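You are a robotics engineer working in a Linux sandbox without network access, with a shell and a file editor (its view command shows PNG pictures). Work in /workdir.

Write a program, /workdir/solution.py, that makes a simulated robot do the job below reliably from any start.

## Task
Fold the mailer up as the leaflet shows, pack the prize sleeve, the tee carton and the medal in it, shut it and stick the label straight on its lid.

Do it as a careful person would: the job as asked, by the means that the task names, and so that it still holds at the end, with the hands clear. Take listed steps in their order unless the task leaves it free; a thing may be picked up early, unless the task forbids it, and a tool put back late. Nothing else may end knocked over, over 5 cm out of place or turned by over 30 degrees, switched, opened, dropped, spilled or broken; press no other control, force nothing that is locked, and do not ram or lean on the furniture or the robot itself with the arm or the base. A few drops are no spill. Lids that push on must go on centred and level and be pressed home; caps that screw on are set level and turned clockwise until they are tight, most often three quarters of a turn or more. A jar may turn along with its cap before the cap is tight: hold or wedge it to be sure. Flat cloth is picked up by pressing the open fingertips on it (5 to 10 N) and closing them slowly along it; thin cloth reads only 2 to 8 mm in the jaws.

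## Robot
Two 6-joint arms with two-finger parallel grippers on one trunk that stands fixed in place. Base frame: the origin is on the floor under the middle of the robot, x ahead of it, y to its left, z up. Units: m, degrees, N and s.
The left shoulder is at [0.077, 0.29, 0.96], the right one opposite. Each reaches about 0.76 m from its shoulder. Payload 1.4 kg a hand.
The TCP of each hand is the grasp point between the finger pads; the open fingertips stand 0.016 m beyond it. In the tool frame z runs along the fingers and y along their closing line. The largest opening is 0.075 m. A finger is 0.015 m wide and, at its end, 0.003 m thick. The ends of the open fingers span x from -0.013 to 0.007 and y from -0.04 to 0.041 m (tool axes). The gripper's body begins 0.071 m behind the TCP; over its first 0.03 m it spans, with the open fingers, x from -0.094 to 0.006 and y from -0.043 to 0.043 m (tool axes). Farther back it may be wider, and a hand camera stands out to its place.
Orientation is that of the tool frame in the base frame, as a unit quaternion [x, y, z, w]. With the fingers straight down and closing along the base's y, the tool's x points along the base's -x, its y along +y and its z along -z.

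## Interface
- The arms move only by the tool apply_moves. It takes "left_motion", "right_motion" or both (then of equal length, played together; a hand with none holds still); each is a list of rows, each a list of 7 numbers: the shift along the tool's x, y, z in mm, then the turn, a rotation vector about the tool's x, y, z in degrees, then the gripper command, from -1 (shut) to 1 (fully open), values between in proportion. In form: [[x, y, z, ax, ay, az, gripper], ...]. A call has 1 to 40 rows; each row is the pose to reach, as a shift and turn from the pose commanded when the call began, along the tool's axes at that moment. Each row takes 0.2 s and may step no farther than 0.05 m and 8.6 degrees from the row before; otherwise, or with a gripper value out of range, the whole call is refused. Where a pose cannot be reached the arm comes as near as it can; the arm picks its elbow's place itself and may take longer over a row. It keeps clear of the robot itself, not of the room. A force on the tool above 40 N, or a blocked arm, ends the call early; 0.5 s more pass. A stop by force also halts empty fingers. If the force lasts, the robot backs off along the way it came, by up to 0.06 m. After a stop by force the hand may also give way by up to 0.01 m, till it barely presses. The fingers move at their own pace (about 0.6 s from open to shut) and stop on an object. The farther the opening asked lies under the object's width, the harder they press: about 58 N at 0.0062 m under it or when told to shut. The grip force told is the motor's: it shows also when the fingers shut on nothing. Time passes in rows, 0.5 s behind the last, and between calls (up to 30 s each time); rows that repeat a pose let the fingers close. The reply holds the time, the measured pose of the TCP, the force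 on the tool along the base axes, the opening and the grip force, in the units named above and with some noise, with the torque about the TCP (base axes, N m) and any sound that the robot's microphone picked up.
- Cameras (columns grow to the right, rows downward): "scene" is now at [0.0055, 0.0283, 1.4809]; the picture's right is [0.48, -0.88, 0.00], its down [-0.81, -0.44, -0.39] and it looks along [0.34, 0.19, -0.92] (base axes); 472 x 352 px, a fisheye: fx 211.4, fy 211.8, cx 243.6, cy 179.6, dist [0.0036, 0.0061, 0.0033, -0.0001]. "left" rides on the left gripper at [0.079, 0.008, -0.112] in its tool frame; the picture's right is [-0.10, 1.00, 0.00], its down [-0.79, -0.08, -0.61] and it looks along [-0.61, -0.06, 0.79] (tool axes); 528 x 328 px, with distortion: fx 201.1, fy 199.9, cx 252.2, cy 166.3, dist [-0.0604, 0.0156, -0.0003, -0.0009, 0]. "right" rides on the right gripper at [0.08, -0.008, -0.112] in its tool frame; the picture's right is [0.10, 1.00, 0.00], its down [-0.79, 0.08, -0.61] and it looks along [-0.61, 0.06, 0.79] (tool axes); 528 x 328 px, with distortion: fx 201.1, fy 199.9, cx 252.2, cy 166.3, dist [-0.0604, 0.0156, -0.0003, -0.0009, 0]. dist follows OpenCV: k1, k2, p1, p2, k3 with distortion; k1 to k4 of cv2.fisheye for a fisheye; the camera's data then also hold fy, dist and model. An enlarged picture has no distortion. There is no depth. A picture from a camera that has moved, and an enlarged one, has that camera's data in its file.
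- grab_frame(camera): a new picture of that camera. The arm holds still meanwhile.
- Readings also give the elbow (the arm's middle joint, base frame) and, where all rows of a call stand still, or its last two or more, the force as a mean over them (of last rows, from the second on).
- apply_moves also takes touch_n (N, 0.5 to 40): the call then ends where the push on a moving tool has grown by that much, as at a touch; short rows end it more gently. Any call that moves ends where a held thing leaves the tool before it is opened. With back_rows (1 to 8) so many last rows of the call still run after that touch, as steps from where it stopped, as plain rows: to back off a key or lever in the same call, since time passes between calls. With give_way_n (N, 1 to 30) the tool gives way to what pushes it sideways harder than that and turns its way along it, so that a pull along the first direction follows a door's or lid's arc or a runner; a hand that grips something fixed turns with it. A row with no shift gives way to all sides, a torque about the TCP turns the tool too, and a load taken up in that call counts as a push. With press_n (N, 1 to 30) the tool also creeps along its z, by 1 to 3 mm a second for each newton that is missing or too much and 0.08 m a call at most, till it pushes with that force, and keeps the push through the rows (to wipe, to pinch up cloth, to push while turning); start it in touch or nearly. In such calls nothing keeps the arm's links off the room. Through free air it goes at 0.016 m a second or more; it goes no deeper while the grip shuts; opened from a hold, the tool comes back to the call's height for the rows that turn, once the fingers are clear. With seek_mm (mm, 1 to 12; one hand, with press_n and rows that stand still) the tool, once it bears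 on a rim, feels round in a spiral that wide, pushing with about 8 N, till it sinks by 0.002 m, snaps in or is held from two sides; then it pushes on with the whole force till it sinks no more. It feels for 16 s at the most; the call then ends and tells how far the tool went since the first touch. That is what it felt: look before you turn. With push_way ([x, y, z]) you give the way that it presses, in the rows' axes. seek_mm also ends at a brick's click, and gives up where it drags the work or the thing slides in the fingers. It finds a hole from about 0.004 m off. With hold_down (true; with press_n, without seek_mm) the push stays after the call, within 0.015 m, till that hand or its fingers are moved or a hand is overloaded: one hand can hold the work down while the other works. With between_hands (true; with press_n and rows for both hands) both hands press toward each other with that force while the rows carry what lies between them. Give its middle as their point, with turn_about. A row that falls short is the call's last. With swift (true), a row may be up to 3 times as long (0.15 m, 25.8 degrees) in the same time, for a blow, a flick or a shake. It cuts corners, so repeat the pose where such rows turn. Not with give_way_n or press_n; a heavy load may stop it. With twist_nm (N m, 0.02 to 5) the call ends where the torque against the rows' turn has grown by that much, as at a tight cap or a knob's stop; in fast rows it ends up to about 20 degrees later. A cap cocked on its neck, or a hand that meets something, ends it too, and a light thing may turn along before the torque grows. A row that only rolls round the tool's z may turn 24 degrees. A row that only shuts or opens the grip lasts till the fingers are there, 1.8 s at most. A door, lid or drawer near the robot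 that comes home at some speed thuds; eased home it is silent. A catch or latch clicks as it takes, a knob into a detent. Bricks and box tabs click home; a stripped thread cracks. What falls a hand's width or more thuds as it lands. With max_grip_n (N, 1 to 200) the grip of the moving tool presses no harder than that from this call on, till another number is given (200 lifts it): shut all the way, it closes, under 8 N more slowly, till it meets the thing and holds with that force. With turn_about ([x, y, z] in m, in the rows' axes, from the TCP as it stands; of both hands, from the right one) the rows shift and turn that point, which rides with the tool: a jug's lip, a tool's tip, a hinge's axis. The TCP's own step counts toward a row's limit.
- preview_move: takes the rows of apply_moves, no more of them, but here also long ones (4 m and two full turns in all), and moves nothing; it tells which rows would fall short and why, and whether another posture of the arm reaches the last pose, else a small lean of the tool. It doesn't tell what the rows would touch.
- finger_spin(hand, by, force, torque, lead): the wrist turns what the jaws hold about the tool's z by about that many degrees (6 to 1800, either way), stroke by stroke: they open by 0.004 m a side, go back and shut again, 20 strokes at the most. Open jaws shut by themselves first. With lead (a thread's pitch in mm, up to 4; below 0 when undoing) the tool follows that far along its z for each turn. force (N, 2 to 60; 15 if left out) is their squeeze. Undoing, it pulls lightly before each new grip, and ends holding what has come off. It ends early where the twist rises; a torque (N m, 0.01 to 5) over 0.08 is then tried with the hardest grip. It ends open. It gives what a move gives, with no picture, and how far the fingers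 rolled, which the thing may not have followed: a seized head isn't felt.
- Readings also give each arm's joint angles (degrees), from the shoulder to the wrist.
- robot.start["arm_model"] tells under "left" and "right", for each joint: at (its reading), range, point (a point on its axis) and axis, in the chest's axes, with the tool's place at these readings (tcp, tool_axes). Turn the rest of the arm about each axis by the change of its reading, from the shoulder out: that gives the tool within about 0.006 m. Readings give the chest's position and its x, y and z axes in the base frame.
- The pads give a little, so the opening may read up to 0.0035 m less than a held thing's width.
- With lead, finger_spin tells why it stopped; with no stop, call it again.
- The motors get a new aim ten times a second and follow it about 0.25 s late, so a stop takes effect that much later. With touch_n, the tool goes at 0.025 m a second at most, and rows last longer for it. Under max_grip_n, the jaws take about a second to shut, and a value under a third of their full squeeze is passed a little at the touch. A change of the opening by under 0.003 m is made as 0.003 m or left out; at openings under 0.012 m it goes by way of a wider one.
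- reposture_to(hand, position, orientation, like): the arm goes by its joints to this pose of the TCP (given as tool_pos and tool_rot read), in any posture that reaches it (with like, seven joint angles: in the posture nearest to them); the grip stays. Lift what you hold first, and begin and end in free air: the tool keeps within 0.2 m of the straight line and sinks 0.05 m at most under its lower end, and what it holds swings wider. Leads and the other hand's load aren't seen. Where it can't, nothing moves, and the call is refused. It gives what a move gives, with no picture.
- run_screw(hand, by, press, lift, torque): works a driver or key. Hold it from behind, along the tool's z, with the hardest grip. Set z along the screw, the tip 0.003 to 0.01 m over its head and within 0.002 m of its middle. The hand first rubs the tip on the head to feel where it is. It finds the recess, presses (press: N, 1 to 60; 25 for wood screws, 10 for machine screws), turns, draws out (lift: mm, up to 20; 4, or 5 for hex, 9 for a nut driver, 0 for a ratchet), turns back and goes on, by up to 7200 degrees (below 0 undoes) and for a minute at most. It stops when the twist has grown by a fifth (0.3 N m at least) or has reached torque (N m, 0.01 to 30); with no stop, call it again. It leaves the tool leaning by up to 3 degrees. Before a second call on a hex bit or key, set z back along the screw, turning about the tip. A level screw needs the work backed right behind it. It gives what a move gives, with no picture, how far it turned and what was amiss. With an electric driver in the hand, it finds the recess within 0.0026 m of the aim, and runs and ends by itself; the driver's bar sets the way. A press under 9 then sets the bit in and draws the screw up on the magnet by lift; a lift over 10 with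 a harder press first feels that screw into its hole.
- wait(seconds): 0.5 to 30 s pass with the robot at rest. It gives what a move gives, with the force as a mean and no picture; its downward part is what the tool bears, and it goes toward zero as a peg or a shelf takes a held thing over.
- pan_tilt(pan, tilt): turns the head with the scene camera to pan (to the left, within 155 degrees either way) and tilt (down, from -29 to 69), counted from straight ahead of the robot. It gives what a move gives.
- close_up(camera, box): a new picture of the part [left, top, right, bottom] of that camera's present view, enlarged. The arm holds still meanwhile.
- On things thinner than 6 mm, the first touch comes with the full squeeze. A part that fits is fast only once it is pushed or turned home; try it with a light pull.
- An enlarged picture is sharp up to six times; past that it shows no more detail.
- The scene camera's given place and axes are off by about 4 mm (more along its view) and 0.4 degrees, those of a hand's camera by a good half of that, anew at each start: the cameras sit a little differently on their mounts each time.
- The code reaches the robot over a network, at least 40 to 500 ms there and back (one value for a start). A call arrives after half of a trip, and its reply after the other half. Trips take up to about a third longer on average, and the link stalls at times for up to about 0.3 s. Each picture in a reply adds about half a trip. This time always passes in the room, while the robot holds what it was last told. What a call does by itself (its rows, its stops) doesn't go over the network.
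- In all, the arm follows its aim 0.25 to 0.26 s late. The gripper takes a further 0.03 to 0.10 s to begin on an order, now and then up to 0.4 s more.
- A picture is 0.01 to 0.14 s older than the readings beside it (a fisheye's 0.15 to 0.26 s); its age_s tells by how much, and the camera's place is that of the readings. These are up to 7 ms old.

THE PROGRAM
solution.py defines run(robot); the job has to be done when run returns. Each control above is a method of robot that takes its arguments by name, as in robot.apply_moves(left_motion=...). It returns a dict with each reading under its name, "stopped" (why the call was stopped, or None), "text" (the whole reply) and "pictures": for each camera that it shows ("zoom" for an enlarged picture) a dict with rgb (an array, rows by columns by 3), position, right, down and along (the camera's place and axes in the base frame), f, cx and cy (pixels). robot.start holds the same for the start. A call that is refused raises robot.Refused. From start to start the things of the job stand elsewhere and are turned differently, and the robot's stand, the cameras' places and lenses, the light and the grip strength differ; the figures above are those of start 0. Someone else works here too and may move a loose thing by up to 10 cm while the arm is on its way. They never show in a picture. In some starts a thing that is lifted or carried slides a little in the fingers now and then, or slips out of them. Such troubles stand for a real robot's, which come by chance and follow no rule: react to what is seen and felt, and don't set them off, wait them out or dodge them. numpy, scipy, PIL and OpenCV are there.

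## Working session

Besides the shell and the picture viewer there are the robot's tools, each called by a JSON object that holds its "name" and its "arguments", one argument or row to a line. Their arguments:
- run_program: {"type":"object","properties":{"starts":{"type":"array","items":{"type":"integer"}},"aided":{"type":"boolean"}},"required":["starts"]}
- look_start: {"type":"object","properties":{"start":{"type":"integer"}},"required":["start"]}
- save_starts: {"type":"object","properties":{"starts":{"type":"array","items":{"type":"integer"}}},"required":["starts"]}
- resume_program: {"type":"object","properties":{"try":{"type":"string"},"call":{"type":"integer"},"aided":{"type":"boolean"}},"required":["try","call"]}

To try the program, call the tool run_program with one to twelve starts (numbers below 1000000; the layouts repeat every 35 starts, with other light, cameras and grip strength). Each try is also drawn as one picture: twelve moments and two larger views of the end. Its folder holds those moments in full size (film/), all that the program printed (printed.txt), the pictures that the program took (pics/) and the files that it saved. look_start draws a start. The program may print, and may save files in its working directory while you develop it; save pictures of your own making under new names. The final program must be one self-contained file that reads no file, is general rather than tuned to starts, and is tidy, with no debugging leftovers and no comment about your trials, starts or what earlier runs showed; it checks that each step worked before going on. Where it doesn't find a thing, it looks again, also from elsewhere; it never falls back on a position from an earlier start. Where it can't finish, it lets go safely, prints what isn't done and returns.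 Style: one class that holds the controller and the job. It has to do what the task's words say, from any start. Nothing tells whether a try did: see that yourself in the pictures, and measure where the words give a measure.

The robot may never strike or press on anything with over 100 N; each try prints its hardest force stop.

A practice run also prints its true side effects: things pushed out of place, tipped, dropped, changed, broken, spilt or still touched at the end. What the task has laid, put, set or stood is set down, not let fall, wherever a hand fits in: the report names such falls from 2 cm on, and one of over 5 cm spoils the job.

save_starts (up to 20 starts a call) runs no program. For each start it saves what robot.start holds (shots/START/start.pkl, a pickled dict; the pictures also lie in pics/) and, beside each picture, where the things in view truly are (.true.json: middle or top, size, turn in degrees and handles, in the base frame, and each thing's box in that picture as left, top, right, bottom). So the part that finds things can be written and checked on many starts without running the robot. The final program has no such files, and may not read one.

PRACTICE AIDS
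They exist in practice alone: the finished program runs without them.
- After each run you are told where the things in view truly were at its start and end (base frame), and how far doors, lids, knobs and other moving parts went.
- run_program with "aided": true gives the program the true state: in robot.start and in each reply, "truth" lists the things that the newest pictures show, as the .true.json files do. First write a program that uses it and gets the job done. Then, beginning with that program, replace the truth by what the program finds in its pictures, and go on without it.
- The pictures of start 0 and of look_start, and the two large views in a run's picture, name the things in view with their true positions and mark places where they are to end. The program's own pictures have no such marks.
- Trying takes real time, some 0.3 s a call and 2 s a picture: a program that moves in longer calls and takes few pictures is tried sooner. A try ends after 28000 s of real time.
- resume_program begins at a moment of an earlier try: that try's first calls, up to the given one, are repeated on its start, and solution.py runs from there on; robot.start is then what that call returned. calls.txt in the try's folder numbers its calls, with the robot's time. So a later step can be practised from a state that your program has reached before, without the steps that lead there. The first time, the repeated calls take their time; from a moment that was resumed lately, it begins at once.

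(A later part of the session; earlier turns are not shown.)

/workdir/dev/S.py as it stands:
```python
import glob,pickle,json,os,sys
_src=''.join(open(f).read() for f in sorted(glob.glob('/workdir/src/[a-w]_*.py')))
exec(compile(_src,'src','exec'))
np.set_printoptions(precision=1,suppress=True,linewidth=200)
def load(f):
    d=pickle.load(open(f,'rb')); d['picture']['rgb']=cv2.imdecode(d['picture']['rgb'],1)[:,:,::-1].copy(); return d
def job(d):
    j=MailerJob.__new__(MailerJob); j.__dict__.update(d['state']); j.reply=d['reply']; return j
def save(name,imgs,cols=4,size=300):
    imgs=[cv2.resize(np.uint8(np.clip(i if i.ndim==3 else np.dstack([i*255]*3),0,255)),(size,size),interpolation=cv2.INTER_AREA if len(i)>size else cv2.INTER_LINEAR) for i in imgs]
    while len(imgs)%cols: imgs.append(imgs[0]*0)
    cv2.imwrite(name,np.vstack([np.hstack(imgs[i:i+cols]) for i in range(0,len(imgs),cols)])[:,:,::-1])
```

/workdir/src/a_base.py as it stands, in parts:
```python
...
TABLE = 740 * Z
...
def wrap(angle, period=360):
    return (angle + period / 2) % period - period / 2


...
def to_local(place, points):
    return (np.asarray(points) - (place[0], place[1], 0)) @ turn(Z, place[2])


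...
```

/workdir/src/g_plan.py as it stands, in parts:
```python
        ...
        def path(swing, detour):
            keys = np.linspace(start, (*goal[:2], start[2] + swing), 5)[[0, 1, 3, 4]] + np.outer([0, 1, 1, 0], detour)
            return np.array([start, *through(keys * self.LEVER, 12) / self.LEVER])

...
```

```bash
cd /workdir && BARE=1 python3 dev/show.py runs/098_start92/p_{0441,0460,0463,0465}.pkl runs/098_start91/p_{0490,0492}.pkl; W=160 dev/lg 098_start92 441 466; sed -n 1,60p src/a_base.py
```

```text
441 watch [411.7 9.7 -88.1] m0.85 err [-3.3 1.7 -0.1] F=90 B=91 T=37 Lo=88 Ro=88 Lt=81(95) Rt=84 Li=95 Ri=95 Lfe=88 Rfe=89 Lbe=82 Rbe=77 Lw=87 Rw=85
441 == STEP 16 shutting the lid
460 watch [399.9 8.9 -93.8] m0.91 err [-3.1 1.9 0.2] F=91 B=91 L=79 T=90 Lo=89 Ro=88 Lt=81(95) Rt=83 Li=95 Ri=95 Lfe=88 Rfe=89 Lbe=82 Rbe=78 Lw=87 Rw=88
465 watch [400.3 8.6 -93.8] m0.86 err [-2.7 1.6 0.2] F=91 B=92 L=51 T=90 Lo=89 Ro=89 Lt=81(95) Rt=83 Li=95 Ri=94 Lfe=88 Rfe=89 Lbe=84 Rbe=79 Lw=88 Rw=89
465 FAILED shutting the lid : the lid stands ajar
465 == STEP 16 shutting the lid
"""Fold up the mailer, pack the three prizes, shut the lid and stick the label on it.

Lengths are in mm and angles in degrees; world axes are the base's, with z counted from the table top.
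A place is (x, y, yaw) on the table. Hand poses are given in the frame of a place as the right hand needs
them, and are mirrored in x for the left hand.
"""
import re
from collections import namedtuple
from contextlib import suppress
from functools import partial
from itertools import product

import cv2
import numpy as np
from scipy.ndimage import binary_fill_holes, distance_transform_edt, map_coordinates
from scipy.optimize import lsq_linear
from scipy.spatial import cKDTree
from scipy.spatial.transform import Rotation

HANDS = ('left', 'right')
SIDE = {'left': -1, 'right': 1}
OTHER = {'left': 'right', 'right': 'left'}
X, Y, Z = np.eye(3)
TABLE = 740 * Z
MIDDLE = 480 * X  # of the arms' working range


# ---------------------------------------------------------------- geometry

def sin(angle):
    return np.sin(np.radians(angle))


def cos(angle):
    return np.cos(np.radians(angle))


def atan(y, x):
    return np.degrees(np.arctan2(y, x))


def norm(vectors):
    return np.linalg.norm(vectors, axis=-1)


def wrap(angle, period=360):
    return (angle + period / 2) % period - period / 2


def turn(axis, angle):
    """Rotation matrix about a unit axis; an array of angles gives a stack of them."""
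    skew = np.array([[0, -axis[2], axis[1]], [axis[2], 0, -axis[0]], [-axis[1], axis[0], 0]])
    angle = np.asarray(angle)[..., None, None]
    return np.eye(3) + sin(angle) * skew + (1 - cos(angle)) * (skew @ skew)


def matrix_of(vector):
    return Rotation.from_rotvec(np.radians(vector)).as_matrix()
```

View /tmp/a.png

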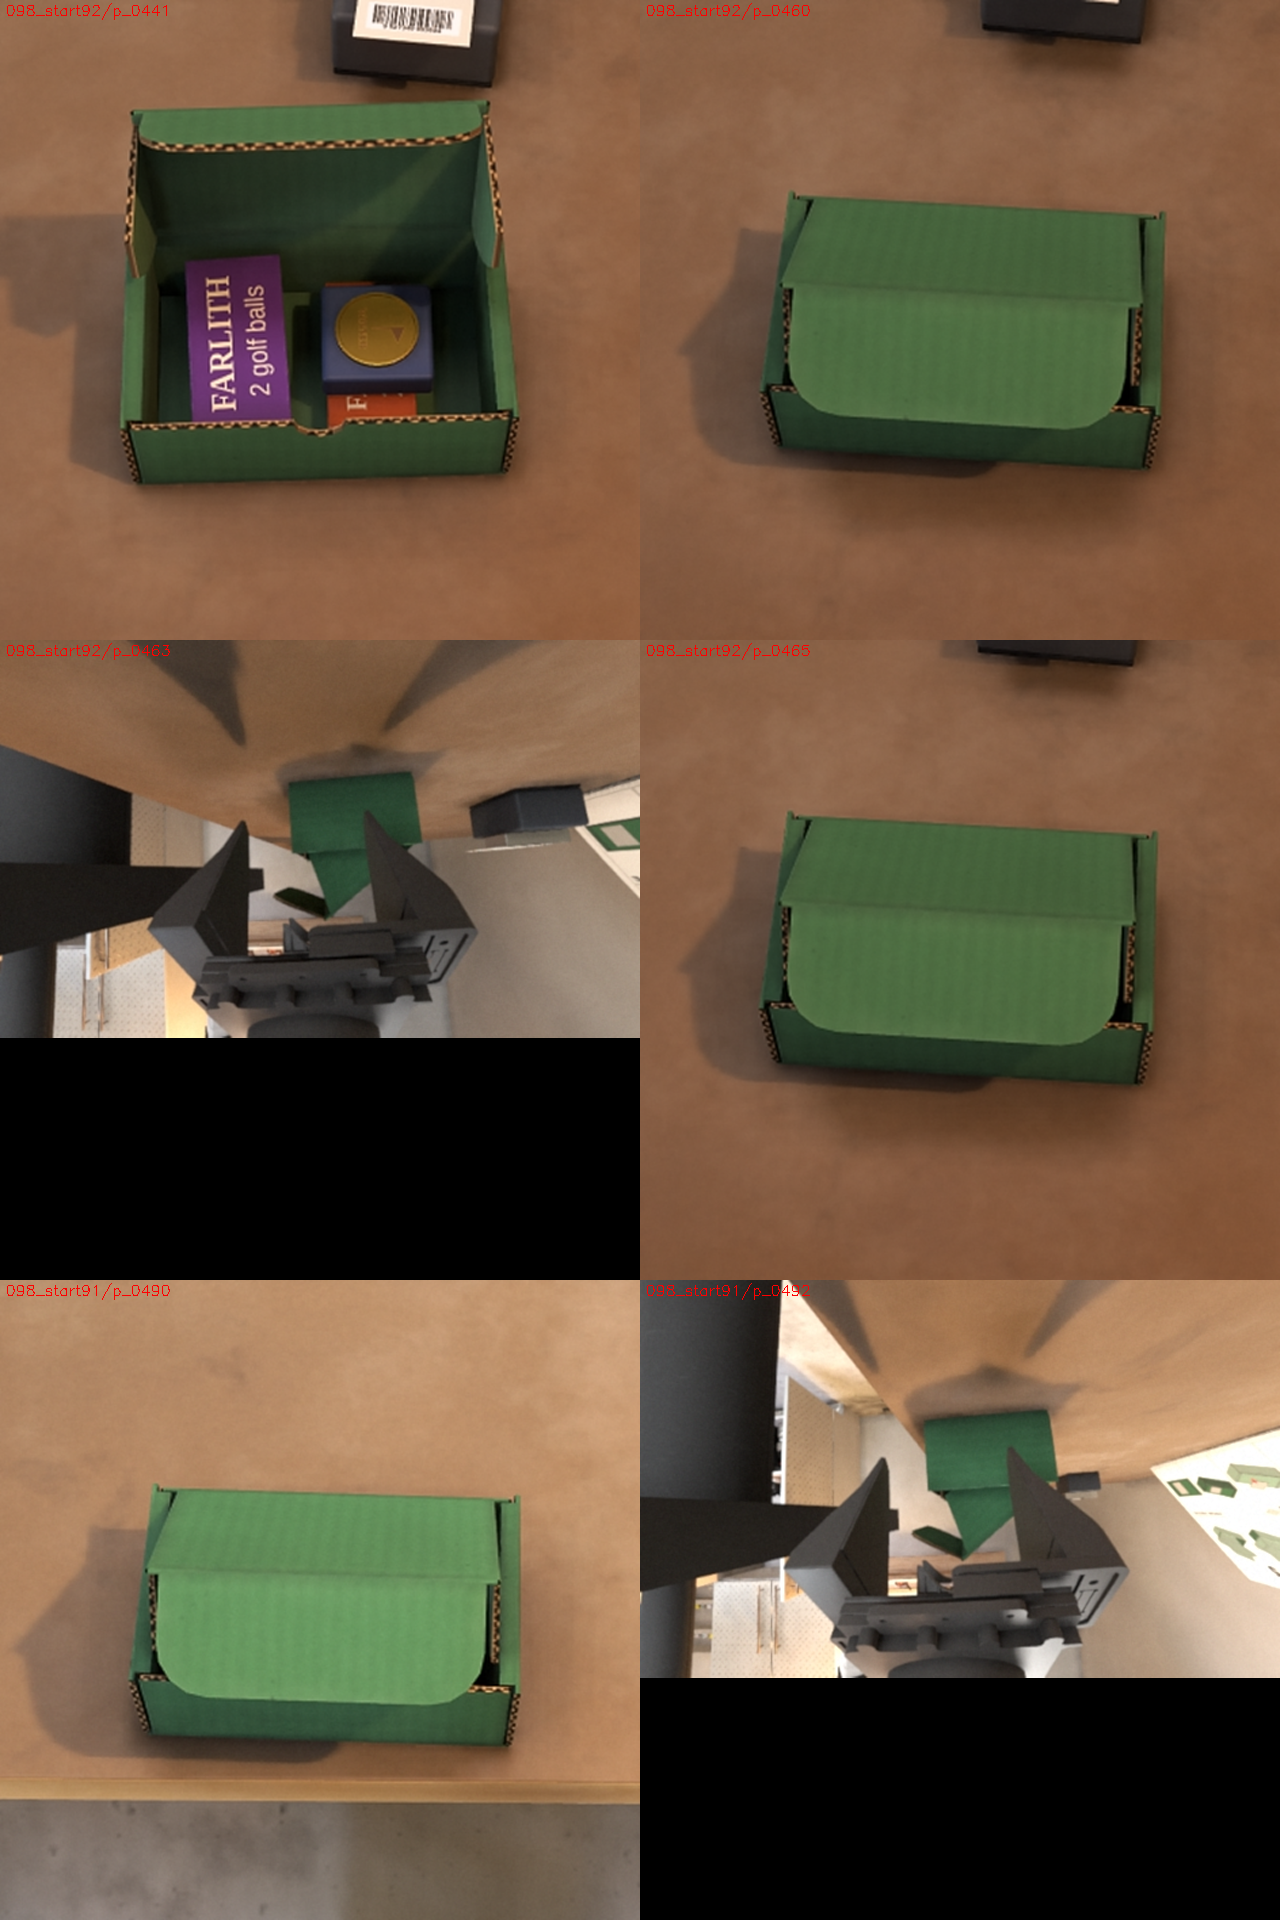

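```bash
cd /workdir && awk '$1>=442 && $1<=460' runs/098_start92/moves.txt | cut -c1-170; echo; grep -n "STEP 16" runs/098_start{90,98,71,70}/printed.txt | head; awk '$1>=473 && $1<=490' runs/098_start91/moves.txt | cut -c1-170; ls runs/098_start92/film; sed -n 60,175p src/a_base.py
```

```text
442 close>shut_lid>approach>travel r tip [ 81.7  44.1 222.9] lag [-2.4  0.8 -4. ] w 56.3 F [-1. -0.  0.]
444 close>shut_lid>move r tip [ 13.   53.3 187.5] lag [-3.1 -0.5 -4.4] w 56.3 F [-1. -0. -0.]
445 close>shut_lid>move r tip [ 13.1 -23.9  79.9] lag [-0.2 -0.5 14.9] w 27.5 F [ 0. -0.  6.]
446 close>shut_lid>move r tip [ 10.4 -22.   74.3] lag [-0.6  2.   7.5] w 31.4 F [-2. -3. 10.]
447 close>shut_lid>move r tip [ 10.7 -33.3  85.2] lag [ 5.5  0.1 -1. ] w 63.7 F [1. 0. 3.]
448 close>shut_lid>move r tip [  8.2 -35.7  88.2] lag [ 3.3  2.4 -0.2] w 63.4 F [1. 0. 1.]
449 close>shut_lid>move r tip [  4.7 -26.2  80.5] lag [12.   5.9  8. ] w 63.7 F [ 1. -0.  5.]
450 close>shut_lid>move r tip [ 11.8 -38.   87. ] lag [ 1.2 -1.1 -4.2] w 63.4 F [-0. -0. -1.]
451 close>shut_lid>move r tip [  6.8 -28.8  78. ] lag [9.6 3.9 5.5] w 63.7 F [ 1. -1.  4.]
452 close>shut_lid>move r tip [ 12.1 -39.3  88.9] lag [-0.1 -1.5 -5.3] w 63.4 F [-1.  0. -2.]
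453 close>shut_lid>move r tip [  7.2 -28.5  79.8] lag [9.9 3.5 7.3] w 63.7 F [ 0. -0.  5.]
454 close>shut_lid>move r tip [ 10.7 -39.3  93.3] lag [-0.1 -0.1 -3.9] w 63.4 F [ 1. -0.  0.]
455 close>shut_lid>move r tip [ 10.4 -41.4  71.2] lag [-2.2  0.  -1.1] w 63.4 F [-1. -0.  3.]
456 close>shut_lid>move r tip [ 13.5 -43.2  65.1] lag [ 1.5 -0.8  1.9] w 63.4 F [-1. -1. 13.]
457 close>shut_lid>wait r tip [ 13.5 -43.2  64.9] lag [ 1.5 -0.8  1.7] w 63.4 F [-1.  0. 14.]
458 close>shut_lid>release>draw_off r tip [ 24.3 -46.9 147. ] lag [-2.7  1.  -1.6] w 63.4 F [-0.  0. -2.]
459 close>shut_lid>release>park>travel r tip [ 453.8 -204.   217.2] lag [-2.1 -0.7 -2.8] w 74.9 F [-1.  0. -1.]

473 close>shut_lid>approach>travel r tip [ 83.   36.9 223.2] lag [ 0.5 -0.3  4.9] w 55.6 F [-3. -1. -1.]
475 close>shut_lid>move r tip [ 12.   45.8 187.1] lag [-0.6  0.6  3.8] w 55.6 F [1. 0. 1.]
476 close>shut_lid>move r tip [ 11.6 -21.8  73.9] lag [-0.5  0.9  7.4] w 30.5 F [-2. -2.  9.]
477 close>shut_lid>move r tip [ 14.3 -33.5  84.1] lag [ 5.4 -1.8 -1.6] w 64.5 F [-0. -0.  2.]
478 close>shut_lid>move r tip [ 11.8 -34.   87.7] lag [ 4.7  0.4 -0.1] w 64.5 F [2. 0. 0.]
479 close>shut_lid>move r tip [  9.3 -26.6  81. ] lag [11.4  3.5  9. ] w 64.5 F [ 0. -0.  3.]
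480 close>shut_lid>move r tip [ 12.4 -38.5  92.5] lag [ 0.5 -0.6  1.7] w 63.7 F [0. 0. 1.]
481 close>shut_lid>move r tip [ 11.9 -35.2  79.2] lag [3.5 0.2 7.3] w 63.7 F [-0. -1.  4.]
482 close>shut_lid>move r tip [ 13.4 -40.   94. ] lag [-0.8 -1.7  0.2] w 63.7 F [ 0.  0. -0.]
483 close>shut_lid>move r tip [ 12.4 -35.6  78.7] lag [ 3.2 -0.4  6.8] w 63.7 F [-1. -0.  5.]
484 close>shut_lid>move r tip [ 13.2 -40.6  93.4] lag [-1.4 -1.6 -3.4] w 63.7 F [ 1.  0. -0.]
485 close>shut_lid>move r tip [ 12.3 -36.6  78.2] lag [ 2.3 -0.4  6.3] w 63.7 F [-1. -0.  5.]
486 close>shut_lid>move r tip [ 15.6 -41.6  63.9] lag [ 3.  -2.5  0.9] w 63.5 F [-1. -1. 11.]
487 close>shut_lid>wait r tip [ 15.6 -41.6  63.8] lag [ 3.  -2.5  0.8] w 63.7 F [ 0.  1. 11.]
488 close>shut_lid>release>draw_off r tip [ 25.6 -46.1 149.8] lag [-2.1 -0.3  1.3] w 63.5 F [-0.  0. -1.]
489 close>shut_lid>release>park>travel r tip [ 459.  -234.6  222.4] lag [ 0.6 -0.4  2.4] w 74.8 F [ 2. -0.  0.]
00_0s.png
01_14s.png
02_85s.png
03_137s.png
04_222s.png
05_355s.png
06_491s.png
07_595s.png
08_722s.png
09_915s.png
10_1041s.png
11_1258s.png

def vector_of(matrix):
    return np.degrees(Rotation.from_matrix(matrix).as_rotvec())


def to_world(place, points):
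    place = np.asarray(place, float)
    return (turn(Z, place[..., 2]) @ np.asarray(points)[..., None])[..., 0] + place * (1, 1, 0)


def to_local(place, points):
    return (np.asarray(points) - (place[0], place[1], 0)) @ turn(Z, place[2])


def through(keys, step):
    """Values that lead from the first key through the others, no more than a step apart."""
    keys = np.array(keys, float)
    return [value for a, b in zip(keys, keys[1:]) for value in np.linspace(a, b, int(np.max(abs(b - a)) / step) + 2)[1:]]


# ---------------------------------------------------------------- the arms

JOINT_RANGE = np.array([[-148, -88, 20, -88, 2, -118], [173, 118, 162, 88, 178, 118]])
STIFFNESS = np.radians([80, 80, 80, 10, 10, 10]) * 1000  # N mm a degree
LINK_WEIGHTS = 9.81 * np.array([1.2, 0.9, 0.45, 0.4, 0.7])
WRIST, CAMERA_MOUNT = np.array([(-44, 0, -166.3), (80, 0, -112)])  # in tool axes
STAND = (156, 100)  # x and z of the upper front edge of the robot's stand
ARM_GUARD = np.add.outer(*[[52, 60, 74, 45, 57, 40, 55, 80]] * 2)  # the robot keeps the two arms' points so far apart
ARM_GUARD[5:, 5:] -= 45  # the wrists are kept apart by the poses themselves
ARM_ERRORS = 15  # the entries of the error model that concern the fingers; the rest concern the camera
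ERROR_MEAN = np.r_[[0] * 6, 0.08, 0.12, 0.6, 1.1, [0] * 11]
ERROR_SPREAD = np.r_[[2] * 6, 0.06, 0.08, 0.6, 0.8, 7, 7, 4, 0.4, 0.8, [3] * 3, [0.3] * 3]


def forward(hand, q):
    """TCP, tool axes, and a point on and the direction of each joint's axis."""
    s = SIDE[hand]
    pivots = np.array([(60, 220), (80, 220), (80, 484), (325, 544), (399, 544), (399, 544), (565.3, 500)])
    pivots = np.insert(pivots, 1, -300 * s, axis=1)
    axes, tool = np.array([Z * s, Y, Y, Y, -Z * s, X * s]), turn(Y, 90)
    for i, angle in enumerate(q - np.array([0, 0, 90, 0, 90, 0])):
        rot = turn(axes[i], angle)
        pivots[i:], axes[i:], tool = (pivots[i:] - pivots[i]) @ rot.T + pivots[i], axes[i:] @ rot.T, rot @ tool
    return pivots[6], tool, pivots[:6], axes


def inverse(hand, tcp, tool):
    """Joint angles for a tool pose, or a stack of them; a pose too far off gives an elbow out of range."""
    s, upper, fore = SIDE[hand], 264, np.hypot(245, 60)
    wrist = tcp + tool @ WRIST - (60, -300 * s, 220)
    azimuth = atan(wrist[..., 1], wrist[..., 0])
    local = turn(Z, -azimuth) @ tool
    yaw = np.degrees(np.arcsin(np.clip(local[..., 1, 2], -1, 1)))
    pitch = atan(-local[..., 2, 2], local[..., 0, 2])
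    out, up = norm(wrist[..., :2]) - 20 - 74 * cos(pitch), wrist[..., 2] + 74 * sin(pitch)
    stretch = (out ** 2 + up ** 2 - upper ** 2 - fore ** 2) / (2 * upper * fore)
    bend = np.degrees(np.arccos(np.clip(stretch, -1, 1))) - 100 * np.maximum(stretch - 1, 0)
    shoulder = atan(out, up) - atan(fore * sin(bend), upper + fore * cos(bend))
    elbow = bend + atan(60, 245)
    rest = turn(Z, -yaw) @ turn(Y, -pitch) @ local
    return np.stack([s * azimuth, shoulder, elbow, wrap(pitch - shoulder - elbow + 90), 90 - s * yaw,
                     s * atan(rest[..., 2, 1], rest[..., 1, 1])], -1)


def reach_margin(hand, tcp, tool):
    """Degrees left to the nearest joint limit, or the like for the room between the hand and the robot's stand."""
    q = inverse(hand, tcp, tool)
    margin = np.minimum(q - JOINT_RANGE[0], JOINT_RANGE[1] - q).min(-1)
    for centre, radius in ((WRIST, 52), (WRIST + 90 * Z, 63), (CAMERA_MOUNT, 30), (0 * Z, 30)):
        beyond = (tcp + tool @ centre)[..., ::2] - STAND
        margin = np.minimum(margin, (norm(np.maximum(beyond, 0)) - radius) / 3)
    return margin


def nearest_joints(hand, tcp, tool, tip):
    """Joint angles within their ranges; at a limit the tool leans, but its tip keeps its place."""
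    q, limits = inverse(hand, tcp, tool), JOINT_RANGE + [[1], [-1]]
    for _ in range(4 * (q != np.clip(q, *limits)).any()):
        q = np.clip(q, *limits)
        at, rot, pivots, axes = forward(hand, q)
        slopes = np.c_[np.radians(np.cross(axes, at + rot @ tip - pivots)), axes / 3].T
        q += lsq_linear(slopes, np.r_[tcp - at + (tool - rot) @ tip, vector_of(tool @ rot.T) / 3], np.clip(limits - q, -9, 9)).x
    return q


def arm_points(hand, tcp, tool, push=0):
    """Points from the middle of the upper arm to the wrist, as they are commanded for a downward push."""
    q = inverse(hand, tcp, tool)
    plane, pitches = turn(Z, SIDE[hand] * q[..., 0]), np.cumsum(q[..., 1:4], -1) - (0, atan(60, 245), 0)
    shoulder, spans = (60, -300 * SIDE[hand], 220) + 20 * plane[..., 0], (264, 252, 74) * sin(pitches)
    levers = np.sum((tcp - shoulder) * plane[..., 0], -1, keepdims=True) - np.cumsum(spans, -1) + spans
    links = plane[..., None, :, :] @ turn(Y, pitches + np.cumsum(push * levers / STIFFNESS[1:4], -1)) @ Z
    lengths = np.clip(np.subtract.outer([134, 199, 264, 356, 446, 516, 553, 590], [0, 264, 516]), 0, (264, 252, 74))
    return shoulder[..., None, :] + lengths @ links


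def arms_apart(one, other):
    """The room between two arms' points beyond what the robot insists on."""
    return (norm(one[..., None, :] - other[..., None, :, :]) - ARM_GUARD).min((-2, -1))


def error_basis(hand, q):
    """True less read tool pose (shift, turn) for a unit of each joint offset, sag, base and camera error."""
    tcp, tool, pivots, axes = forward(hand, q)

    def twist(axis, point):
        return np.r_[np.radians(np.cross(axis, tcp - point)), axis]

    centres = np.vstack([(pivots[1:4] + pivots[2:5]) / 2, pivots[4] + np.outer([10, 70], tool[:, 2])])
    joints = [twist(axis, pivot) for axis, pivot in zip(axes, pivots)]
    sag = [joints[i] * (LINK_WEIGHTS[i - 1:] @ np.cross(Z, centres[i - 1:] - pivots[i]) @ axes[i]) / 1000
           for i in range(1, 5)]
    base = [*np.eye(6)[:3], twist(X, pivots[1]), twist(Y, pivots[1])]
    camera = [np.r_[axis, 0, 0, 0] for axis in tool.T] + [twist(axis, tcp + tool @ CAMERA_MOUNT) for axis in tool.T]
    return np.array(joints + sag + base + camera).T
```

```bash
cd /workdir && cat src/z_dev.py; cat src/f_look.py
```

```text
# ================================================================ development only
import pickle, time, traceback, os, zlib, base64, sys
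np.set_printoptions(precision=1, suppress=True, linewidth=220)
LOG = open('log.txt', 'w')
def log(*a): print(*a, file=LOG, flush=True)
SHORT = {'front wall': 'front', 'back wall': 'back', 'lid': 'lid', 'tuck flap': 'flap'}
for _s in HANDS:
    for _k, _v in {'outer wall': 'outer', 'wall top': 'top', 'inner wall': 'inner', 'front ear': 'front ear', 'back ear': 'back ear', 'lid wing': 'wing'}.items(): SHORT[f'{_s} {_k}'] = f'{_s} {_v}'
def abbr(n): return {'front': 'F', 'back': 'B', 'lid': 'L', 'flap': 'T'}.get(n) or n[0].upper() + ''.join(w[0] for w in n.split()[1:])
class Halt(Exception): pass
class Dev(MailerJob):
    n = 0; truth = {}; index = 0; STOP = 99; TRIES = 99
    def say(self, *a): log(f'[{self.n} {self.reply["time_s"]:.0f}s]', *a)
    def call(self, control, **k):
        try: r = super().call(control, **k)
        except Exception as e:
            self.n += 1; self.say('REFUSED', str(e)[:300]); raise
        self.n += 1
        if control in ('apply_moves', 'wait'):
            for line in r['text'].split('\n'):
                key = line.split(':')[0]
                if not (key.startswith(('time_s', 'left_', 'right_', 'chest', 'head pan', 'truth', 'stops so far')) or 'joints allow' in key): self.say('  !', self.stack(), line[:200])
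            with open('moves.txt', 'a') as f:
                print(self.n, self.stack(), *(f"{h[0]} tip {self.where(h) if self.box is not None else ''} lag {self.actual(h)[0] - self.aim[h][0]} w {self.width(h):.1f} F {np.array(r[h + '_ft_force']).round()}" for h in HANDS if h + '_motion' in k or norm(self.aim[h][4])), file=f)
        if r.get('pictures') and control in ('grab_frame', 'close_up'):
            self.truth = {t['name']: t for t in r.get('truth') or []}
            pic = dict(next(iter(r['pictures'].values()))); pic['rgb'] = cv2.imencode('.png', pic['rgb'][:, :, ::-1])[1]
            with open(f'p_{self.n:04d}.pkl', 'wb') as f:
                pickle.dump(dict(source=k['camera'], control=control, picture=pic, stack=self.stack(), reply={a: b for a, b in self.reply.items() if a not in ('pictures', 'arm_model', 'text')}, truth=self.truth, state=self.state(False)), f)
        return r
    def stack(self):
        f, names = sys._getframe(), []
        while f: names.append(f.f_code.co_name); f = f.f_back
        names = [n for n in names[::-1] if hasattr(MailerJob, n) and n not in ('call', 'send', 'run', 'attempt', 'fold')]
        return '>'.join(n for n, m in zip(names, [None] + names) if n != m)
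    def state(self, full=True):
        s = {k: v for k, v in self.__dict__.items() if k not in ('robot', 'reply', 'scene', 'truth', 'leaflet', 'STOP', 'TRIES')}
        if full and self.leaflet is not None:
            v = self.leaflet[0]; s['leaflet'] = (tuple(v._replace(rgb=None, seen=None)), np.uint8(np.minimum(self.leaflet[1].round(), 255)))
            s['scene'] = dict(self.scene, rgb=np.zeros_like(self.scene['rgb']))
        return s
    def restore(self, blob):
        s = pickle.loads(zlib.decompress(base64.b64decode(blob))); s['leaflet'] = View(*s['leaflet'][0]), np.float64(s['leaflet'][1]); self.__dict__.update(s)
    def true_place(self, name, d=0):
        t = self.truth.get(name)
        return t and 'centre' in t and np.array([t['centre'][0] * 1000, t['centre'][1] * 1000, t['yaw'] + d])
    def peek(self, tag, *cams):
        for c in cams: self.call('grab_frame', camera=c)
        T0 = dict(self.truth) if cams else {}
        self.view('scene', outline_points(mailer_solids(self.box, self.folds)), 20); T0.update(self.truth); self.truth = T0
        T = {SHORT.get(n[7:]): t.get('now') for n, t in self.truth.items() if SHORT.get(n[7:])}; p = self.true_place('mailer')
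        self.say('peek', tag, '' if p is None else f"off {wrap(p - self.box)} tilt {self.truth['mailer']['tilt']}", ' '.join(f'{abbr(n)}={T[n]:.0f}' for n in self.folds if abs(T.get(n, 0)) > 2.5))
    def watch(self, doubts=None):
        self.doubts = doubts
        try: super().watch(doubts)
        finally:
            T = {SHORT.get(n[7:]): t.get('now') for n, t in self.truth.items() if SHORT.get(n[7:])}; p = self.true_place('mailer')
            self.say('watch', self.box, f'm{self.matched:.2f}', '' if p is None or self.box is None else f"err {wrap(self.box - p)} tilt {self.truth['mailer']['tilt']}",
                     ' '.join(f"{abbr(n)}={a:.0f}" + (f"({T[n]:.0f})" if n in T and abs(T[n] - a) > 2.5 else '') for n, a in self.folds.items() if max(abs(a), abs(T.get(n, 0))) > 3.5))
    def measure(self, name, near, source='scene', **lie):
        self.asked = name, near, source, lie; r = super().measure(name, near, source, **lie); p = self.true_place({'sleeve': 'prize sleeve'}.get(name, name), 0 if name == 'label' else -90)
        self.say('measure', name, source, r, '' if p is None or r is None else f"err {wrap(r - p, np.array([999, 999, 90]))}"); return r
    def check_grip(self, hand, *a): self.say('grip', self.stack(), hand, f'{self.width(hand):.1f}'); super().check_grip(hand, *a)
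    def plan(self): super().plan(); self.say('plan edge', self.edge, {n: f'{p} {self.fitness(n, p)[0]:.0f}' for n, p in self.stations.items()})
    def calibrate(self, hand): super().calibrate(hand); self.say('errors', hand, self.errors[hand] * np.r_[[1] * 6, [10] * 4, [1] * 11])
    def shift(self, name, used): self.say('SHIFT', name, self.things.get(name)); super().shift(name, used); self.say('shifted to', self.things.get(name))
    def steps(self):
        def wrapped(index, name, step):
            def go():
                if index >= self.STOP: raise Halt
                self.index = index
                with open(f'ck_{self.n:04d}.b64', 'wb') as f: f.write(base64.b64encode(zlib.compress(pickle.dumps(self.state()))))
                self.say('== STEP', index, name)
                try: return step()
                except (RuntimeError, self.robot.Refused) as e:
                    self.say('FAILED', name, ':', str(e)[:150], '/', e.__context__, [f.name for f in traceback.extract_tb(e.__traceback__)][2:]); print('retry', self.n, name, ':', str(e)[:80])
                    self.TRIES -= 1
                    if self.TRIES <= 0: raise Halt
                    raise
            return go
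        return {name: wrapped(i, name, step) for i, (name, step) in enumerate(super().steps().items()) if i >= self.index}
    def run(self):
        t = time.time()
        try: super().run()
        except Halt: print('halt at', self.index)
        except Exception: log(traceback.format_exc()); print(traceback.format_exc()[-400:])
        self.say('END real', round(time.time() - t), 'cpu', round(time.process_time()))
    # ------------------------------------------------------------ finding things

    def overview(self):
        """Top view of the whole table."""
        self.scene = self.call('grab_frame', camera='scene')['pictures']['scene']
        return self.on_table(top_view(self.camera('scene', self.scene), MIDDLE, 640, 3, self.robot_spheres()))

    def find_table(self):
        """Find the table's near edge and map the distance to the leaflet."""
        view = self.overview()
        share = (np.maximum(colour_map(view, 'table'), colour_map(view, 'mailer')) * view.seen).sum(0) / (view.seen.sum(0) + 1)
        ahead = view.corner[0] + np.arange(len(share)) * view.pitch
        self.edge = ahead[np.argmax(np.convolve(share, [1] * 5 + [-1] * 5, 'same') * (ahead > 100))]
        white = binary_fill_holes(np.pad(colour_map(view, 'leaflet') * view.seen > 0.5, ((0, 0), (0, 1)), 'maximum'))
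        white = cv2.morphologyEx(np.uint8(white[:, :-1] & (ahead > self.edge)), cv2.MORPH_OPEN, disc(view, 36))
        if not white.any():
            raise RuntimeError('the leaflet was not found')
        self.leaflet = view, np.maximum(distance_transform_edt(1 - white) * view.pitch - 6, 0)

    def measure(self, name, near, source='scene', swing=90, **lie):
        """The place of a prize or the label near a spot, or None."""
        solids = partial(thing_solids, name, **lie)
        view = self.view(source, outline_points(solids(near)), 50)
        colour = colour_map(view, name)
        place = search(view, colour, solids, near, near[2] + np.arange(-swing, swing, 6), 2)
        place, covariance, matched = fit(view, colour, solids, place, (10, 10, 10), (5, 3, 2))
        shown = np.sum(render(view, solids(place), 1) * (view.seen - 0.4)) > 0
        return place if shown and matched > 0.55 and np.diag(covariance).max() < 2 else None

    def find(self, name):
        """Measure a thing where it was; else look over the whole table, at last with the hands out of the way."""
        for attempt in range(name not in self.things, 3):
            near = self.things.get(name)
            if attempt:
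                self.park(*HANDS[:2 * attempt - 2])
                view = self.overview()
                near = search(view, colour_map(view, name), lambda place: thing_solids(name, place), MIDDLE, range(-180, 0, 20), 2)
            place = self.measure(name, near)
            if place is not None:
                self.things[name] = place
                return place
        raise RuntimeError(f'the {name} was not found')

    def find_block(self):
        """Measure the label and the block that it lies on; the label's free end is its frame's -y."""
        if 'block' in self.things:
            self.things['label'] = np.r_[to_world(self.things['block'], -BLOCK_BEHIND_LABEL)[:2], self.things['block'][2]]
        try:
            label = self.find('label')
        finally:
            self.things.pop('label', None)
        label[2] = wrap(label[2] + 90, 180) - 90
        self.things['block'] = np.r_[to_world(label, BLOCK_BEHIND_LABEL)[:2], label[2]]
        return label

    def watch(self, doubts=None):
        """Measure the mailer's place and folds; doubts give a range for each fold that is not known roughly."""
        names = list(self.folds)

        def solids(values):
            return mailer_solids(values[:3], dict(self.folds, **dict(zip(names, values[3:]))))

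        for attempt in range(3):
            near = self.box
            if attempt or near is None:
                view = self.overview()
                yaws = range(-180, 180, 8) if self.folds['back'] < 45 else self.box[2] + np.arange(-64, 65, 8)
                near = search(view, colour_map(view, 'mailer'), solids, MIDDLE, yaws, 4)
            view = self.view('scene', outline_points(solids(near)), 45)
            colour = colour_map(view, 'mailer')
            near = search(view, colour, solids, near, near[2] + np.arange(-24, 25, 4), 4)
            near = fit(view, colour, solids, near, (20, 20, 10), (10, 5, 3))[0]
            values = [*near, *likely_folds(view, colour, near, self.folds, doubts or {}).values()]
            values, covariance, self.matched = fit(view, colour, solids, values, [5, 5, 3] + [3] * len(names), (5, 3, 2))
            if self.matched > 0.45 and np.diag(covariance)[:3].max() < 2:
                self.box, self.folds = values[:3], dict(zip(names, values[3:]))
                return
        raise RuntimeError('the mailer was not recognised')

    def watch_lid(self):
        """From above, a lid that stands ajar looks shut; so a hand's camera looks along it from the side."""
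        hand = max(HANDS, key=lambda hand: self.ease(hand, [BESIDE_LID], self.box, self.things)[0])
        self.travel(hand, BESIDE_LID)
        camera = self.camera(hand, self.call('grab_frame', camera=hand)['pictures'][hand])
        colour = colour_map(View(np.float32(camera['rgb']), 1, *[None] * 4), 'mailer')
        self.park(hand)
        for angle in range(0, 91, 2):
            rot, shift = folded('lid', (90, angle))
            above = to_world(self.box, [rot @ (x, y, -7) + shift for x in (-20, 0) for y in range(176, 197, 2)])
            self.folds['lid'] = angle
            if np.mean(map_coordinates(colour, project(camera, above).T[::-1], order=1)) > 0.5:
                break
        self.watch({'lid': (-15, 55), 'flap': (30, 120)} if self.folds['lid'] < 52 else None)
```

```bash
cd /workdir && for s in 098_start90 098_start98 098_start71 098_start70 097_start80 097_start89; do echo $s; grep "shut_lid>move" runs/$s/moves.txt | sed 's/close>shut_lid>move r//' | cut -c1-110; done; sed -n 175,298p src/a_base.py | head -75; cat /tmp/a8.py
```

```text
098_start90
473  tip [ 13.3  55.4 190.2] lag [ 0.2 -0.6 -1.6] w 56.4 F [ 1.  1. -1.]
474  tip [ 12.6 -19.1  84.1] lag [ 4.2  0.9 19. ] w 26.7 F [1. 1. 5.]
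475  tip [ 11.5 -20.3  72.6] lag [0.8 1.2 5.9] w 30.6 F [-2. -2.  8.]
476  tip [ 14.  -29.5  82.5] lag [ 8.  -0.6 -2.1] w 64.2 F [0. 1. 2.]
477  tip [ 11.6 -31.   84.8] lag [ 6.2  1.3 -1.9] w 64.2 F [-1.  1.  1.]
478  tip [ 10.4 -26.2  76.9] lag [10.3  3.2  6. ] w 64.2 F [1. 0. 4.]
479  tip [ 13.4 -36.1  86. ] lag [ 1.8 -1.5 -3.7] w 63.9 F [1. 0. 0.]
480  tip [ 10.3 -25.6  78.3] lag [10.9  3.4  7.5] w 64.2 F [4. 1. 4.]
481  tip [ 15.3 -37.1  87.1] lag [ 1.2 -3.4 -5.6] w 63.9 F [-1.  1.  0.]
482  tip [ 13.9 -37.4  71.8] lag [ 0.6 -2.2  1.2] w 63.9 F [ 0. -0.  4.]
483  tip [ 18.  -40.6  59.7] lag [ 3.4 -4.4 -3.1] w 63.9 F [-0. -0. 12.]
098_start98
508  tip [ 14.   47.2 192.2] lag [-6.  -2.   0.5] w 55.7 F [ 1.  0. -0.]
509  tip [ 14.    2.5 126.1] lag [30.4  1.4 62.5] w 21.9 F [-0. -1.  3.]
510 close>shut_lid>move l tip [ 442.5 -144.7  220.6] lag [-1.  -0.2  0.6] w 74.9 F [-1. -0.  0.] r tip [ 11.8 
511  tip [ 15.  -32.7  77.5] lag [ 3.2 -2.5 -6.2] w 64.0 F [-0.  1.  1.]
512  tip [ 14.1 -33.7  79.1] lag [ 2.2 -1.8 -6.6] w 63.8 F [ 0. -1. -0.]
513  tip [ 14.1 -36.3  68.2] lag [-0.3 -2.1 -1.5] w 63.8 F [ 1. -0.  3.]
514  tip [ 17.1 -40.5  60.1] lag [ 1.2 -4.  -2.7] w 63.8 F [-1. -1. 12.]
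098_start71
473  tip [ 11.   52.5 196.4] lag [-1.   1.5  5. ] w 56.3 F [4. 2. 1.]
474  tip [ 11.6  -1.5 123.4] lag [25.8  2.1 59.7] w 23.0 F [-1. -1.  3.]
475 close>shut_lid>move l tip [ 450.3 -180.6  219.7] lag [ 0.5 -0.5 -0.3] w 75.0 F [-0.  1.  1.] r tip [  9.2 
476  tip [ 15.4 -39.   75.9] lag [-1.5 -5.8 -9.5] w 64.3 F [-0. -1.  1.]
477  tip [ 13.6 -39.   79.8] lag [-1.6 -4.1 -7.7] w 64.2 F [ 0. -0. -1.]
478  tip [ 14.8 -42.2  67.7] lag [-4.6 -5.4 -3.7] w 64.2 F [-0. -0.  3.]
479  tip [ 17.8 -45.9  58.5] lag [-2.9 -4.9 -4.3] w 64.2 F [-1. -1. 11.]
098_start70
505  tip [ 13.7  60.4 195.5] lag [ 0.5 -1.   2.2] w 55.8 F [2. 1. 1.]
506  tip [ 14.6 -21.7  84.2] lag [ 2.5 -1.8 19.6] w 26.6 F [2. 2. 3.]
507  tip [ 11.6 -20.9  72.6] lag [0.5 0.9 5.8] w 30.4 F [-2. -2.  8.]
508  tip [ 15. -33.  82.] lag [ 4.8 -2.9 -2.5] w 64.6 F [ 0. -0.  2.]
509  tip [ 12.4 -34.5  86.3] lag [ 3.4 -0.6 -0.3] w 64.6 F [ 0. -0. -0.]
510  tip [  9.2 -28.7  77.1] lag [8.7 2.7 6.3] w 64.6 F [1. 0. 3.]
511  tip [ 15.1 -38.4  86.1] lag [-0.1 -3.4 -3.5] w 64.4 F [-0.  0.  0.]
512  tip [ 14.5 -40.2  70.5] lag [-1.9 -2.9 -0.1] w 64.4 F [ 0. -1.  4.]
513  tip [ 17.6 -44.4  60.1] lag [-0.7 -4.7 -2.8] w 64.4 F [-2. -1. 12.]
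097_start80
519  tip [ 11.2  51.6 193.1] lag [-1.8  1.3  1.7] w 56.1 F [-2. -1. -1.]
520  tip [ 12.3 -23.7  83.4] lag [-0.2  0.3 18.5] w 27.3 F [0. 1. 5.]
521  tip [  9.4 -21.3  73.5] lag [-0.2  3.1  6.9] w 31.1 F [-3. -3.  7.]
522  tip [ 11.6 -34.3  84.9] lag [ 4.  -1.5 -0.4] w 63.8 F [0. 0. 2.]
523  tip [  9.9 -34.9  87.6] lag [ 3.3 -0.   0.1] w 63.8 F [0. 1. 0.]
524  tip [  7.9 -31.4  78.3] lag [6.4 2.2 6.7] w 63.8 F [1. 0. 3.]
525  tip [ 11.4 -41.2  84.8] lag [-2.4 -2.1 -5.6] w 63.8 F [-0.  1. -1.]
526  tip [ 11.8 -41.7  71. ] lag [-2.9 -2.6 -0.3] w 63.8 F [-1.  0.  2.]
527  tip [ 16.2 -47.   59.2] lag [-2.5 -3.7 -3.7] w 63.8 F [-1. -1.  9.]
097_start89
505  tip [ 13.8  53.7 187.7] lag [-0.3 -1.1 -3.5] w 55.9 F [3. 1. 0.]
506  tip [ 15.6 -17.5  83. ] lag [ 6.1 -2.1 18.1] w 27.7 F [0. 0. 4.]
507  tip [ 14.  -18.2  71.4] lag [ 3.3 -1.   4.8] w 31.5 F [-2. -3.  8.]
508  tip [ 17.6 -28.1  80.7] lag [ 7.1 -2.5 -2.5] w 63.8 F [ 1. -0.  1.]
509  tip [ 14.  -29.   84.9] lag [ 6.   0.8 -0.5] w 63.8 F [0. 1. 0.]
510  tip [ 13.5 -25.6  73.4] lag [9.2 1.7 3.9] w 63.8 F [0. 1. 3.]
511  tip [ 18.9 -33.4  59.7] lag [ 7.9 -4.9 -3.1] w 63.8 F [ 1. -0. 12.]


def hand_spheres(width):
    """Centres (tool axes) and radii of balls that make up a hand."""
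    fingers = [(x, s * (width / 2 + r / 2), 16 - back, r) for s in (-1, 1)
               for back, r in ((5, 7), (20, 9), (40, 13), (64, 18)) for x in (7 - r / 2, r / 2 - 13 - 0.7 * back)]
    body = [(x, y, -90, 26) for x in (-74, -44, -14) for y in (-22, 22)] + [(-44, 0, z, 40) for z in (-130, -166, -200)]
    balls = np.array(fingers + body + [(18, 0, -126, 15), (44, 0, -126, 15), (84, 0, -118, 30)])
    return balls[:, :3], balls[:, 3]


# ---------------------------------------------------------------- the things

CARD = 2.7
EAR = [(80, 52), (88, 54.5), (124, 55.5), (124, 88), (99.5, 102.5), (80, 104)]
FLAP = [(66.5, 200.6), (66.5, 228), (64.5, 238), (59.5, 245), (52, 250), (43, 251.5)]
FRONT = [(0, -96), (7, -98.5), (10.5, -106), (80, -106), (80, -104), (80, -52), (80, -49)]
BACK = [(80, 49), (80, 52), (80, 104), (80, 106.3), (72, 106.3)]
LID = [(72, 106.3), (72, 108), (72, 194), (72, 200.6), (66.5, 200.6)]


def both_halves(half):
    return half + [(-x, y) for x, y in half[::-1] if x]


# name: parent, a point on the crease, outline in the flat blank; those from 'outer' on are there twice
PANELS = {
    'floor': (None, None, both_halves([(83.3, -49), (83.3, 49)])),
    'front': ('floor', -49 * Y, both_halves(FRONT)),
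    'back': ('floor', 49 * Y, both_halves(BACK)),
    'lid': ('back', 106.3 * Y, both_halves(LID)),
    'flap': ('lid', 200.6 * Y, both_halves(FLAP)),
    'outer': ('floor', 83.3 * X, [(83.3, -50.3), (140.3, -50.3), (140.3, 50.3), (83.3, 50.3)]),
    'top': ('outer', 140.3 * X, [(140.3, -46.3), (147.2, -46.3), (147.2, 46.3), (140.3, 46.3)]),
    'inner': ('top', 147.2 * X, [(147.2, -46.3), (201, -43.3), (201, 43.3), (147.2, 46.3)]),
    'front ear': ('front', 80 * X, [(x, -y) for x, y in EAR[::-1]]),
    'back ear': ('back', 80 * X, EAR),
    'wing': ('lid', 72 * X, [(72, 108), (90, 115), (103, 126), (119, 148), (119, 177), (72, 194)]),
}
MIDDLE_PANELS = list(PANELS)[:5]
SIZES = {'sleeve': (43, 88, 43), 'tee carton': (40, 76, 18), 'medal': (50, 50, 18), 'block': (84, 104, 64),
         'open box': (245, 125, 205), 'shut box': (170, 102, 60)}
PRIZES = ('sleeve', 'tee carton', 'medal')
LABEL = np.array([(28, -36, 0), (28, 36, 0), (-28, 36, 0), (-28, -36, 0)])
LABEL_GRIP = -23 * Y
BLOCK_BEHIND_LABEL = 15 * Y  # the block's size includes the label's free end


def crease(panel, hand):
    """Name of a panel's fold angle on that hand's side."""
    return panel if panel in MIDDLE_PANELS else f'{hand} {panel}'


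def panel_frame(panel, folds):
    """Rotation and shift that take a panel from the flat blank to where these fold angles put it."""
    parent, hinge, _ = PANELS[panel]
    if parent is None:
        return np.eye(3), CARD / 2 * Z
    rot, shift = panel_frame(parent, folds)
    own = turn(np.array([hinge[1], -hinge[0], 0]) / norm(hinge), folds.get(panel, 0))
    return rot @ own, shift + rot @ (hinge - own @ hinge)


def chain(panel):
    """The panels that lead from the floor to this one."""
    return chain(PANELS[panel][0]) + [panel] if PANELS[panel][0] else []


def folded(panel, angles):
    """A panel's frame for the last fold angles of its chain; those before them lie flat."""
    return panel_frame(panel, dict(zip(chain(panel)[::-1], np.atleast_1d(angles)[::-1])))


def panel_faces(panel):
    """The two printed faces of a flat panel and the faces of its cut edges, all wound anticlockwise."""
import sys; sys.path.insert(0,'/workdir/dev')
from S import *
for r in sorted(glob.glob('/workdir/runs/09[78]_*')):
  o={}
  for f in sorted(glob.glob(f'{r}/p_*.pkl')):
    d=pickle.load(open(f,'rb')); T=d['truth']
    if d['state'].get('index',0)in(14,15) and 'mailer' in T:
        b=np.r_[np.array(T['mailer']['centre'][:2])*1000,T['mailer']['yaw']]
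        for n in ('prize sleeve','medal','tee carton'):
            if n in T: o[n[:3]]=np.r_[to_local(b,np.array(T[n]['centre'])*1000)[:2],wrap(T[n]['yaw']-b[2],90)].round()
  n=sum('shut_lid>move' in l for l in open(r+'/moves.txt'))
  print(r[-11:],o,n)
```

```bash
cd /workdir && cat > /tmp/a9.py <<'E'
import sys; sys.path.insert(0,'/workdir/dev')
from S import *
for r in sorted(glob.glob('/workdir/runs/09[78]_*')):
  out=[];last=None
  for f in sorted(glob.glob(f'{r}/p_*.pkl')):
    d=pickle.load(open(f,'rb')); T=d['truth']
    if d['state'].get('index',0)>=10 and 'mailer' in T and 'prize sleeve' in T and 'centre' in T['prize sleeve']:
        b=np.r_[np.array(T['mailer']['centre'][:2])*1000,T['mailer']['yaw']]; n='prize sleeve'
        v=np.r_[to_local(b,np.array(T[n]['centre'])*1000-TABLE),wrap(T[n]['yaw']-b[2],90)].round(1)
        if abs(v[0])<70 and abs(v[1])<40 and (last is None or abs(v-last).max()>0.4): out.append(f"{d['state']['index']}/{f[-8:-4]}:{v}"); last=v
  print(r[-11:],*out)
d=pickle.load(open('/workdir/runs/098_start92/p_0465.pkl','rb'))
for k,v in d['truth'].items(): print(k,{a:b for a,b in v.items() if a not in('box','name')})
E
python3 /tmp/a9.py | cut -c1-260
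```

```text
097_start73 10/0384:[-30.8 -21.9  99.    0. ] 10/0389:[-31.    1.5  24.    1. ] 11/0407:[-32.   1.  24.   1.] 12/0424:[-34.   2.  24.   0.] 13/0430:[-33.    0.6  24.    1. ] 13/0440:[-32.9   2.2  24.    0. ] 14/0449:[-32.5   1.4  24.    0. ] 15/0487:[-32.3   2
097_start80 10/0425:[-34.5 -19.6  95.   -1. ] 10/0430:[-33.9   3.2  24.    1. ] 11/0448:[-38.9   2.4  24.   -3. ] 12/0465:[-38.9   3.4  24.   -2. ] 13/0471:[-37.9   2.7  24.   -2. ] 13/0481:[-38.9   2.7  24.   -2. ] 14/0490:[-38.    2.6  24.   -2. ] 16/0531:[-
097_start89 10/0408:[-31.7 -20.3  92.    0. ] 10/0413:[-29.9   2.1  24.    2. ] 11/0431:[-33.8   3.4  24.    0. ] 12/0448:[-34.8   3.4  24.    0. ] 13/0454:[-33.8   4.   24.    0. ] 16/0515:[-33.9   2.6  24.   -1. ] 18/0537:[-35.    2.1  24.    0. ]
097_start95 10/0391:[-33.5 -22.6  97.    0. ] 10/0396:[-33.    1.9  24.    1. ] 11/0414:[-34.9   2.7  24.   -1. ] 12/0431:[-35.9   2.8  24.   -1. ] 13/0438:[-36.    3.3  24.   -1. ] 13/0448:[-35.    3.1  24.   -1. ] 14/0457:[-35.8   3.2  24.    0. ] 14/0473:[-
98_start103
098_start70 10/0401:[-31.6 -19.3 101.   -1. ] 10/0406:[-31.9   2.2  24.    2. ] 11/0424:[-33.9   2.4  24.    0. ] 12/0441:[-33.9   2.4  24.    1. ] 13/0451:[-33.8   3.6  24.    0. ] 13/0464:[-34.    2.6  24.    0. ] 13/0474:[-33.8   3.8  24.    0. ] 14/0491:[-
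098_start71 10/0385:[-32. -23. 101.   0.] 10/0390:[-34.   -0.6  24.    2. ] 11/0408:[-37.   1.  24.  -1.] 12/0425:[-37.   0.  24.   0.] 13/0432:[-36.    0.3  24.   -1. ] 13/0443:[-37.    0.3  24.    0. ] 14/0459:[-37.    0.3  24.   -1. ] 15/0470:[-36.    0.3  
098_start87
098_start90 10/0370:[-32.4 -20.4 100.   -1. ] 10/0375:[-31.    2.5  24.    1. ] 11/0393:[-33.    2.4  24.    0. ] 13/0425:[-33.    1.2  24.    0. ] 13/0435:[-33.9   2.8  24.    0. ] 14/0444:[-33.3   2.6  24.    0. ] 15/0470:[-33.3   2.   24.    1. ] 16/0487:[-
098_start91 10/0381:[-31.8 -21.9 106.    0. ] 10/0386:[-33.    0.6  24.    1. ] 11/0404:[-34.    0.6  24.    0. ] 13/0427:[-33.    0.2  24.    0. ] 13/0437:[-34.    0.2  24.    1. ] 14/0446:[-34.2  -0.4  24.    1. ] 15/0472:[-33.2  -0.5  24.    0. ] 16/0490:[-
098_start92 10/0349:[-34.7 -18.  105.    0. ] 10/0354:[-35.1  -1.8  24.    3. ] 11/0380:[-36.  -2.  24.   3.] 12/0397:[-35.   -1.4  24.    3. ] 13/0404:[-36.1  -1.7  24.    2. ] 13/0414:[-36.1  -1.7  24.    3. ] 14/0430:[-35.   -1.4  24.    3. ] 15/0441:[-36.1
098_start98 10/0413:[-33. -22. 103.  -1.] 10/0418:[-34.1   0.2  24.    2. ] 11/0436:[-37.1   1.7  24.   -2. ] 13/0460:[-37.    0.7  24.   -1. ] 13/0470:[-36.    1.4  24.   -1. ] 14/0479:[-37.1   0.9  24.   -1. ] 14/0494:[-37.1   0.9  24.   -2. ] 15/0505:[-37.2
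mailer {'centre': [0.403, 0.007, 0.741], 'size': [0.166, 0.098, 0.003], 'yaw': -94.0, 'tilt': 0, 'foot_top_z': [0.74, 0.743]}
prize sleeve {'centre': [0.404, 0.044, 0.764], 'size': [0.088, 0.043, 0.043], 'yaw': -1.0, 'tilt': 0, 'foot_top_z': [0.743, 0.786]}
mailer inside {'top': [0.407, 0.007, 0.743], 'size': [0.122, 0.071], 'yaw': -94.0}
medal {'centre': [0.408, -0.02, 0.77], 'size': [0.05, 0.05, 0.018], 'yaw': 175.0, 'tilt': 0, 'foot_top_z': [0.761, 0.779]}
label {'centre': [0.601, -0.04, 0.804], 'size': [0.056, 0.072, 0.0], 'yaw': -97.0, 'tilt': 0, 'foot_top_z': [0.804, 0.805]}
mailer left wall top {'centre': [0.409, 0.087, 0.798], 'moves': 'turns', 'axis': [1.0, -0.07, 0.0], 'pivot': [0.409, 0.091, 0.798], 'now': 94.7, 'shut_open': [90.0, 0.0]}
mailer left lid wing {'centre': [0.406, 0.08, 0.81], 'handles': [[0.386, 0.082, 0.8]], 'moves': 'turns', 'axis': [-0.8, 0.06, 0.59], 'pivot': [0.419, 0.078, 0.826], 'now': 88.0, 'shut_open': [90.0, 0.0]}
mailer left front ear {'centre': [0.382, 0.089, 0.768], 'handles': [[0.397, 0.088, 0.764]], 'moves': 'turns', 'axis': [-0.02, 0.0, -1.0], 'pivot': [0.36, 0.091, 0.771], 'now': 89.4, 'shut_open': [90.0, 0.0]}
mailer left outer wall {'centre': [0.409, 0.091, 0.77], 'moves': 'turns', 'axis': [1.0, -0.07, 0.0], 'pivot': [0.409, 0.09, 0.741], 'now': 89.5, 'shut_open': [90.0, 0.0]}
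```

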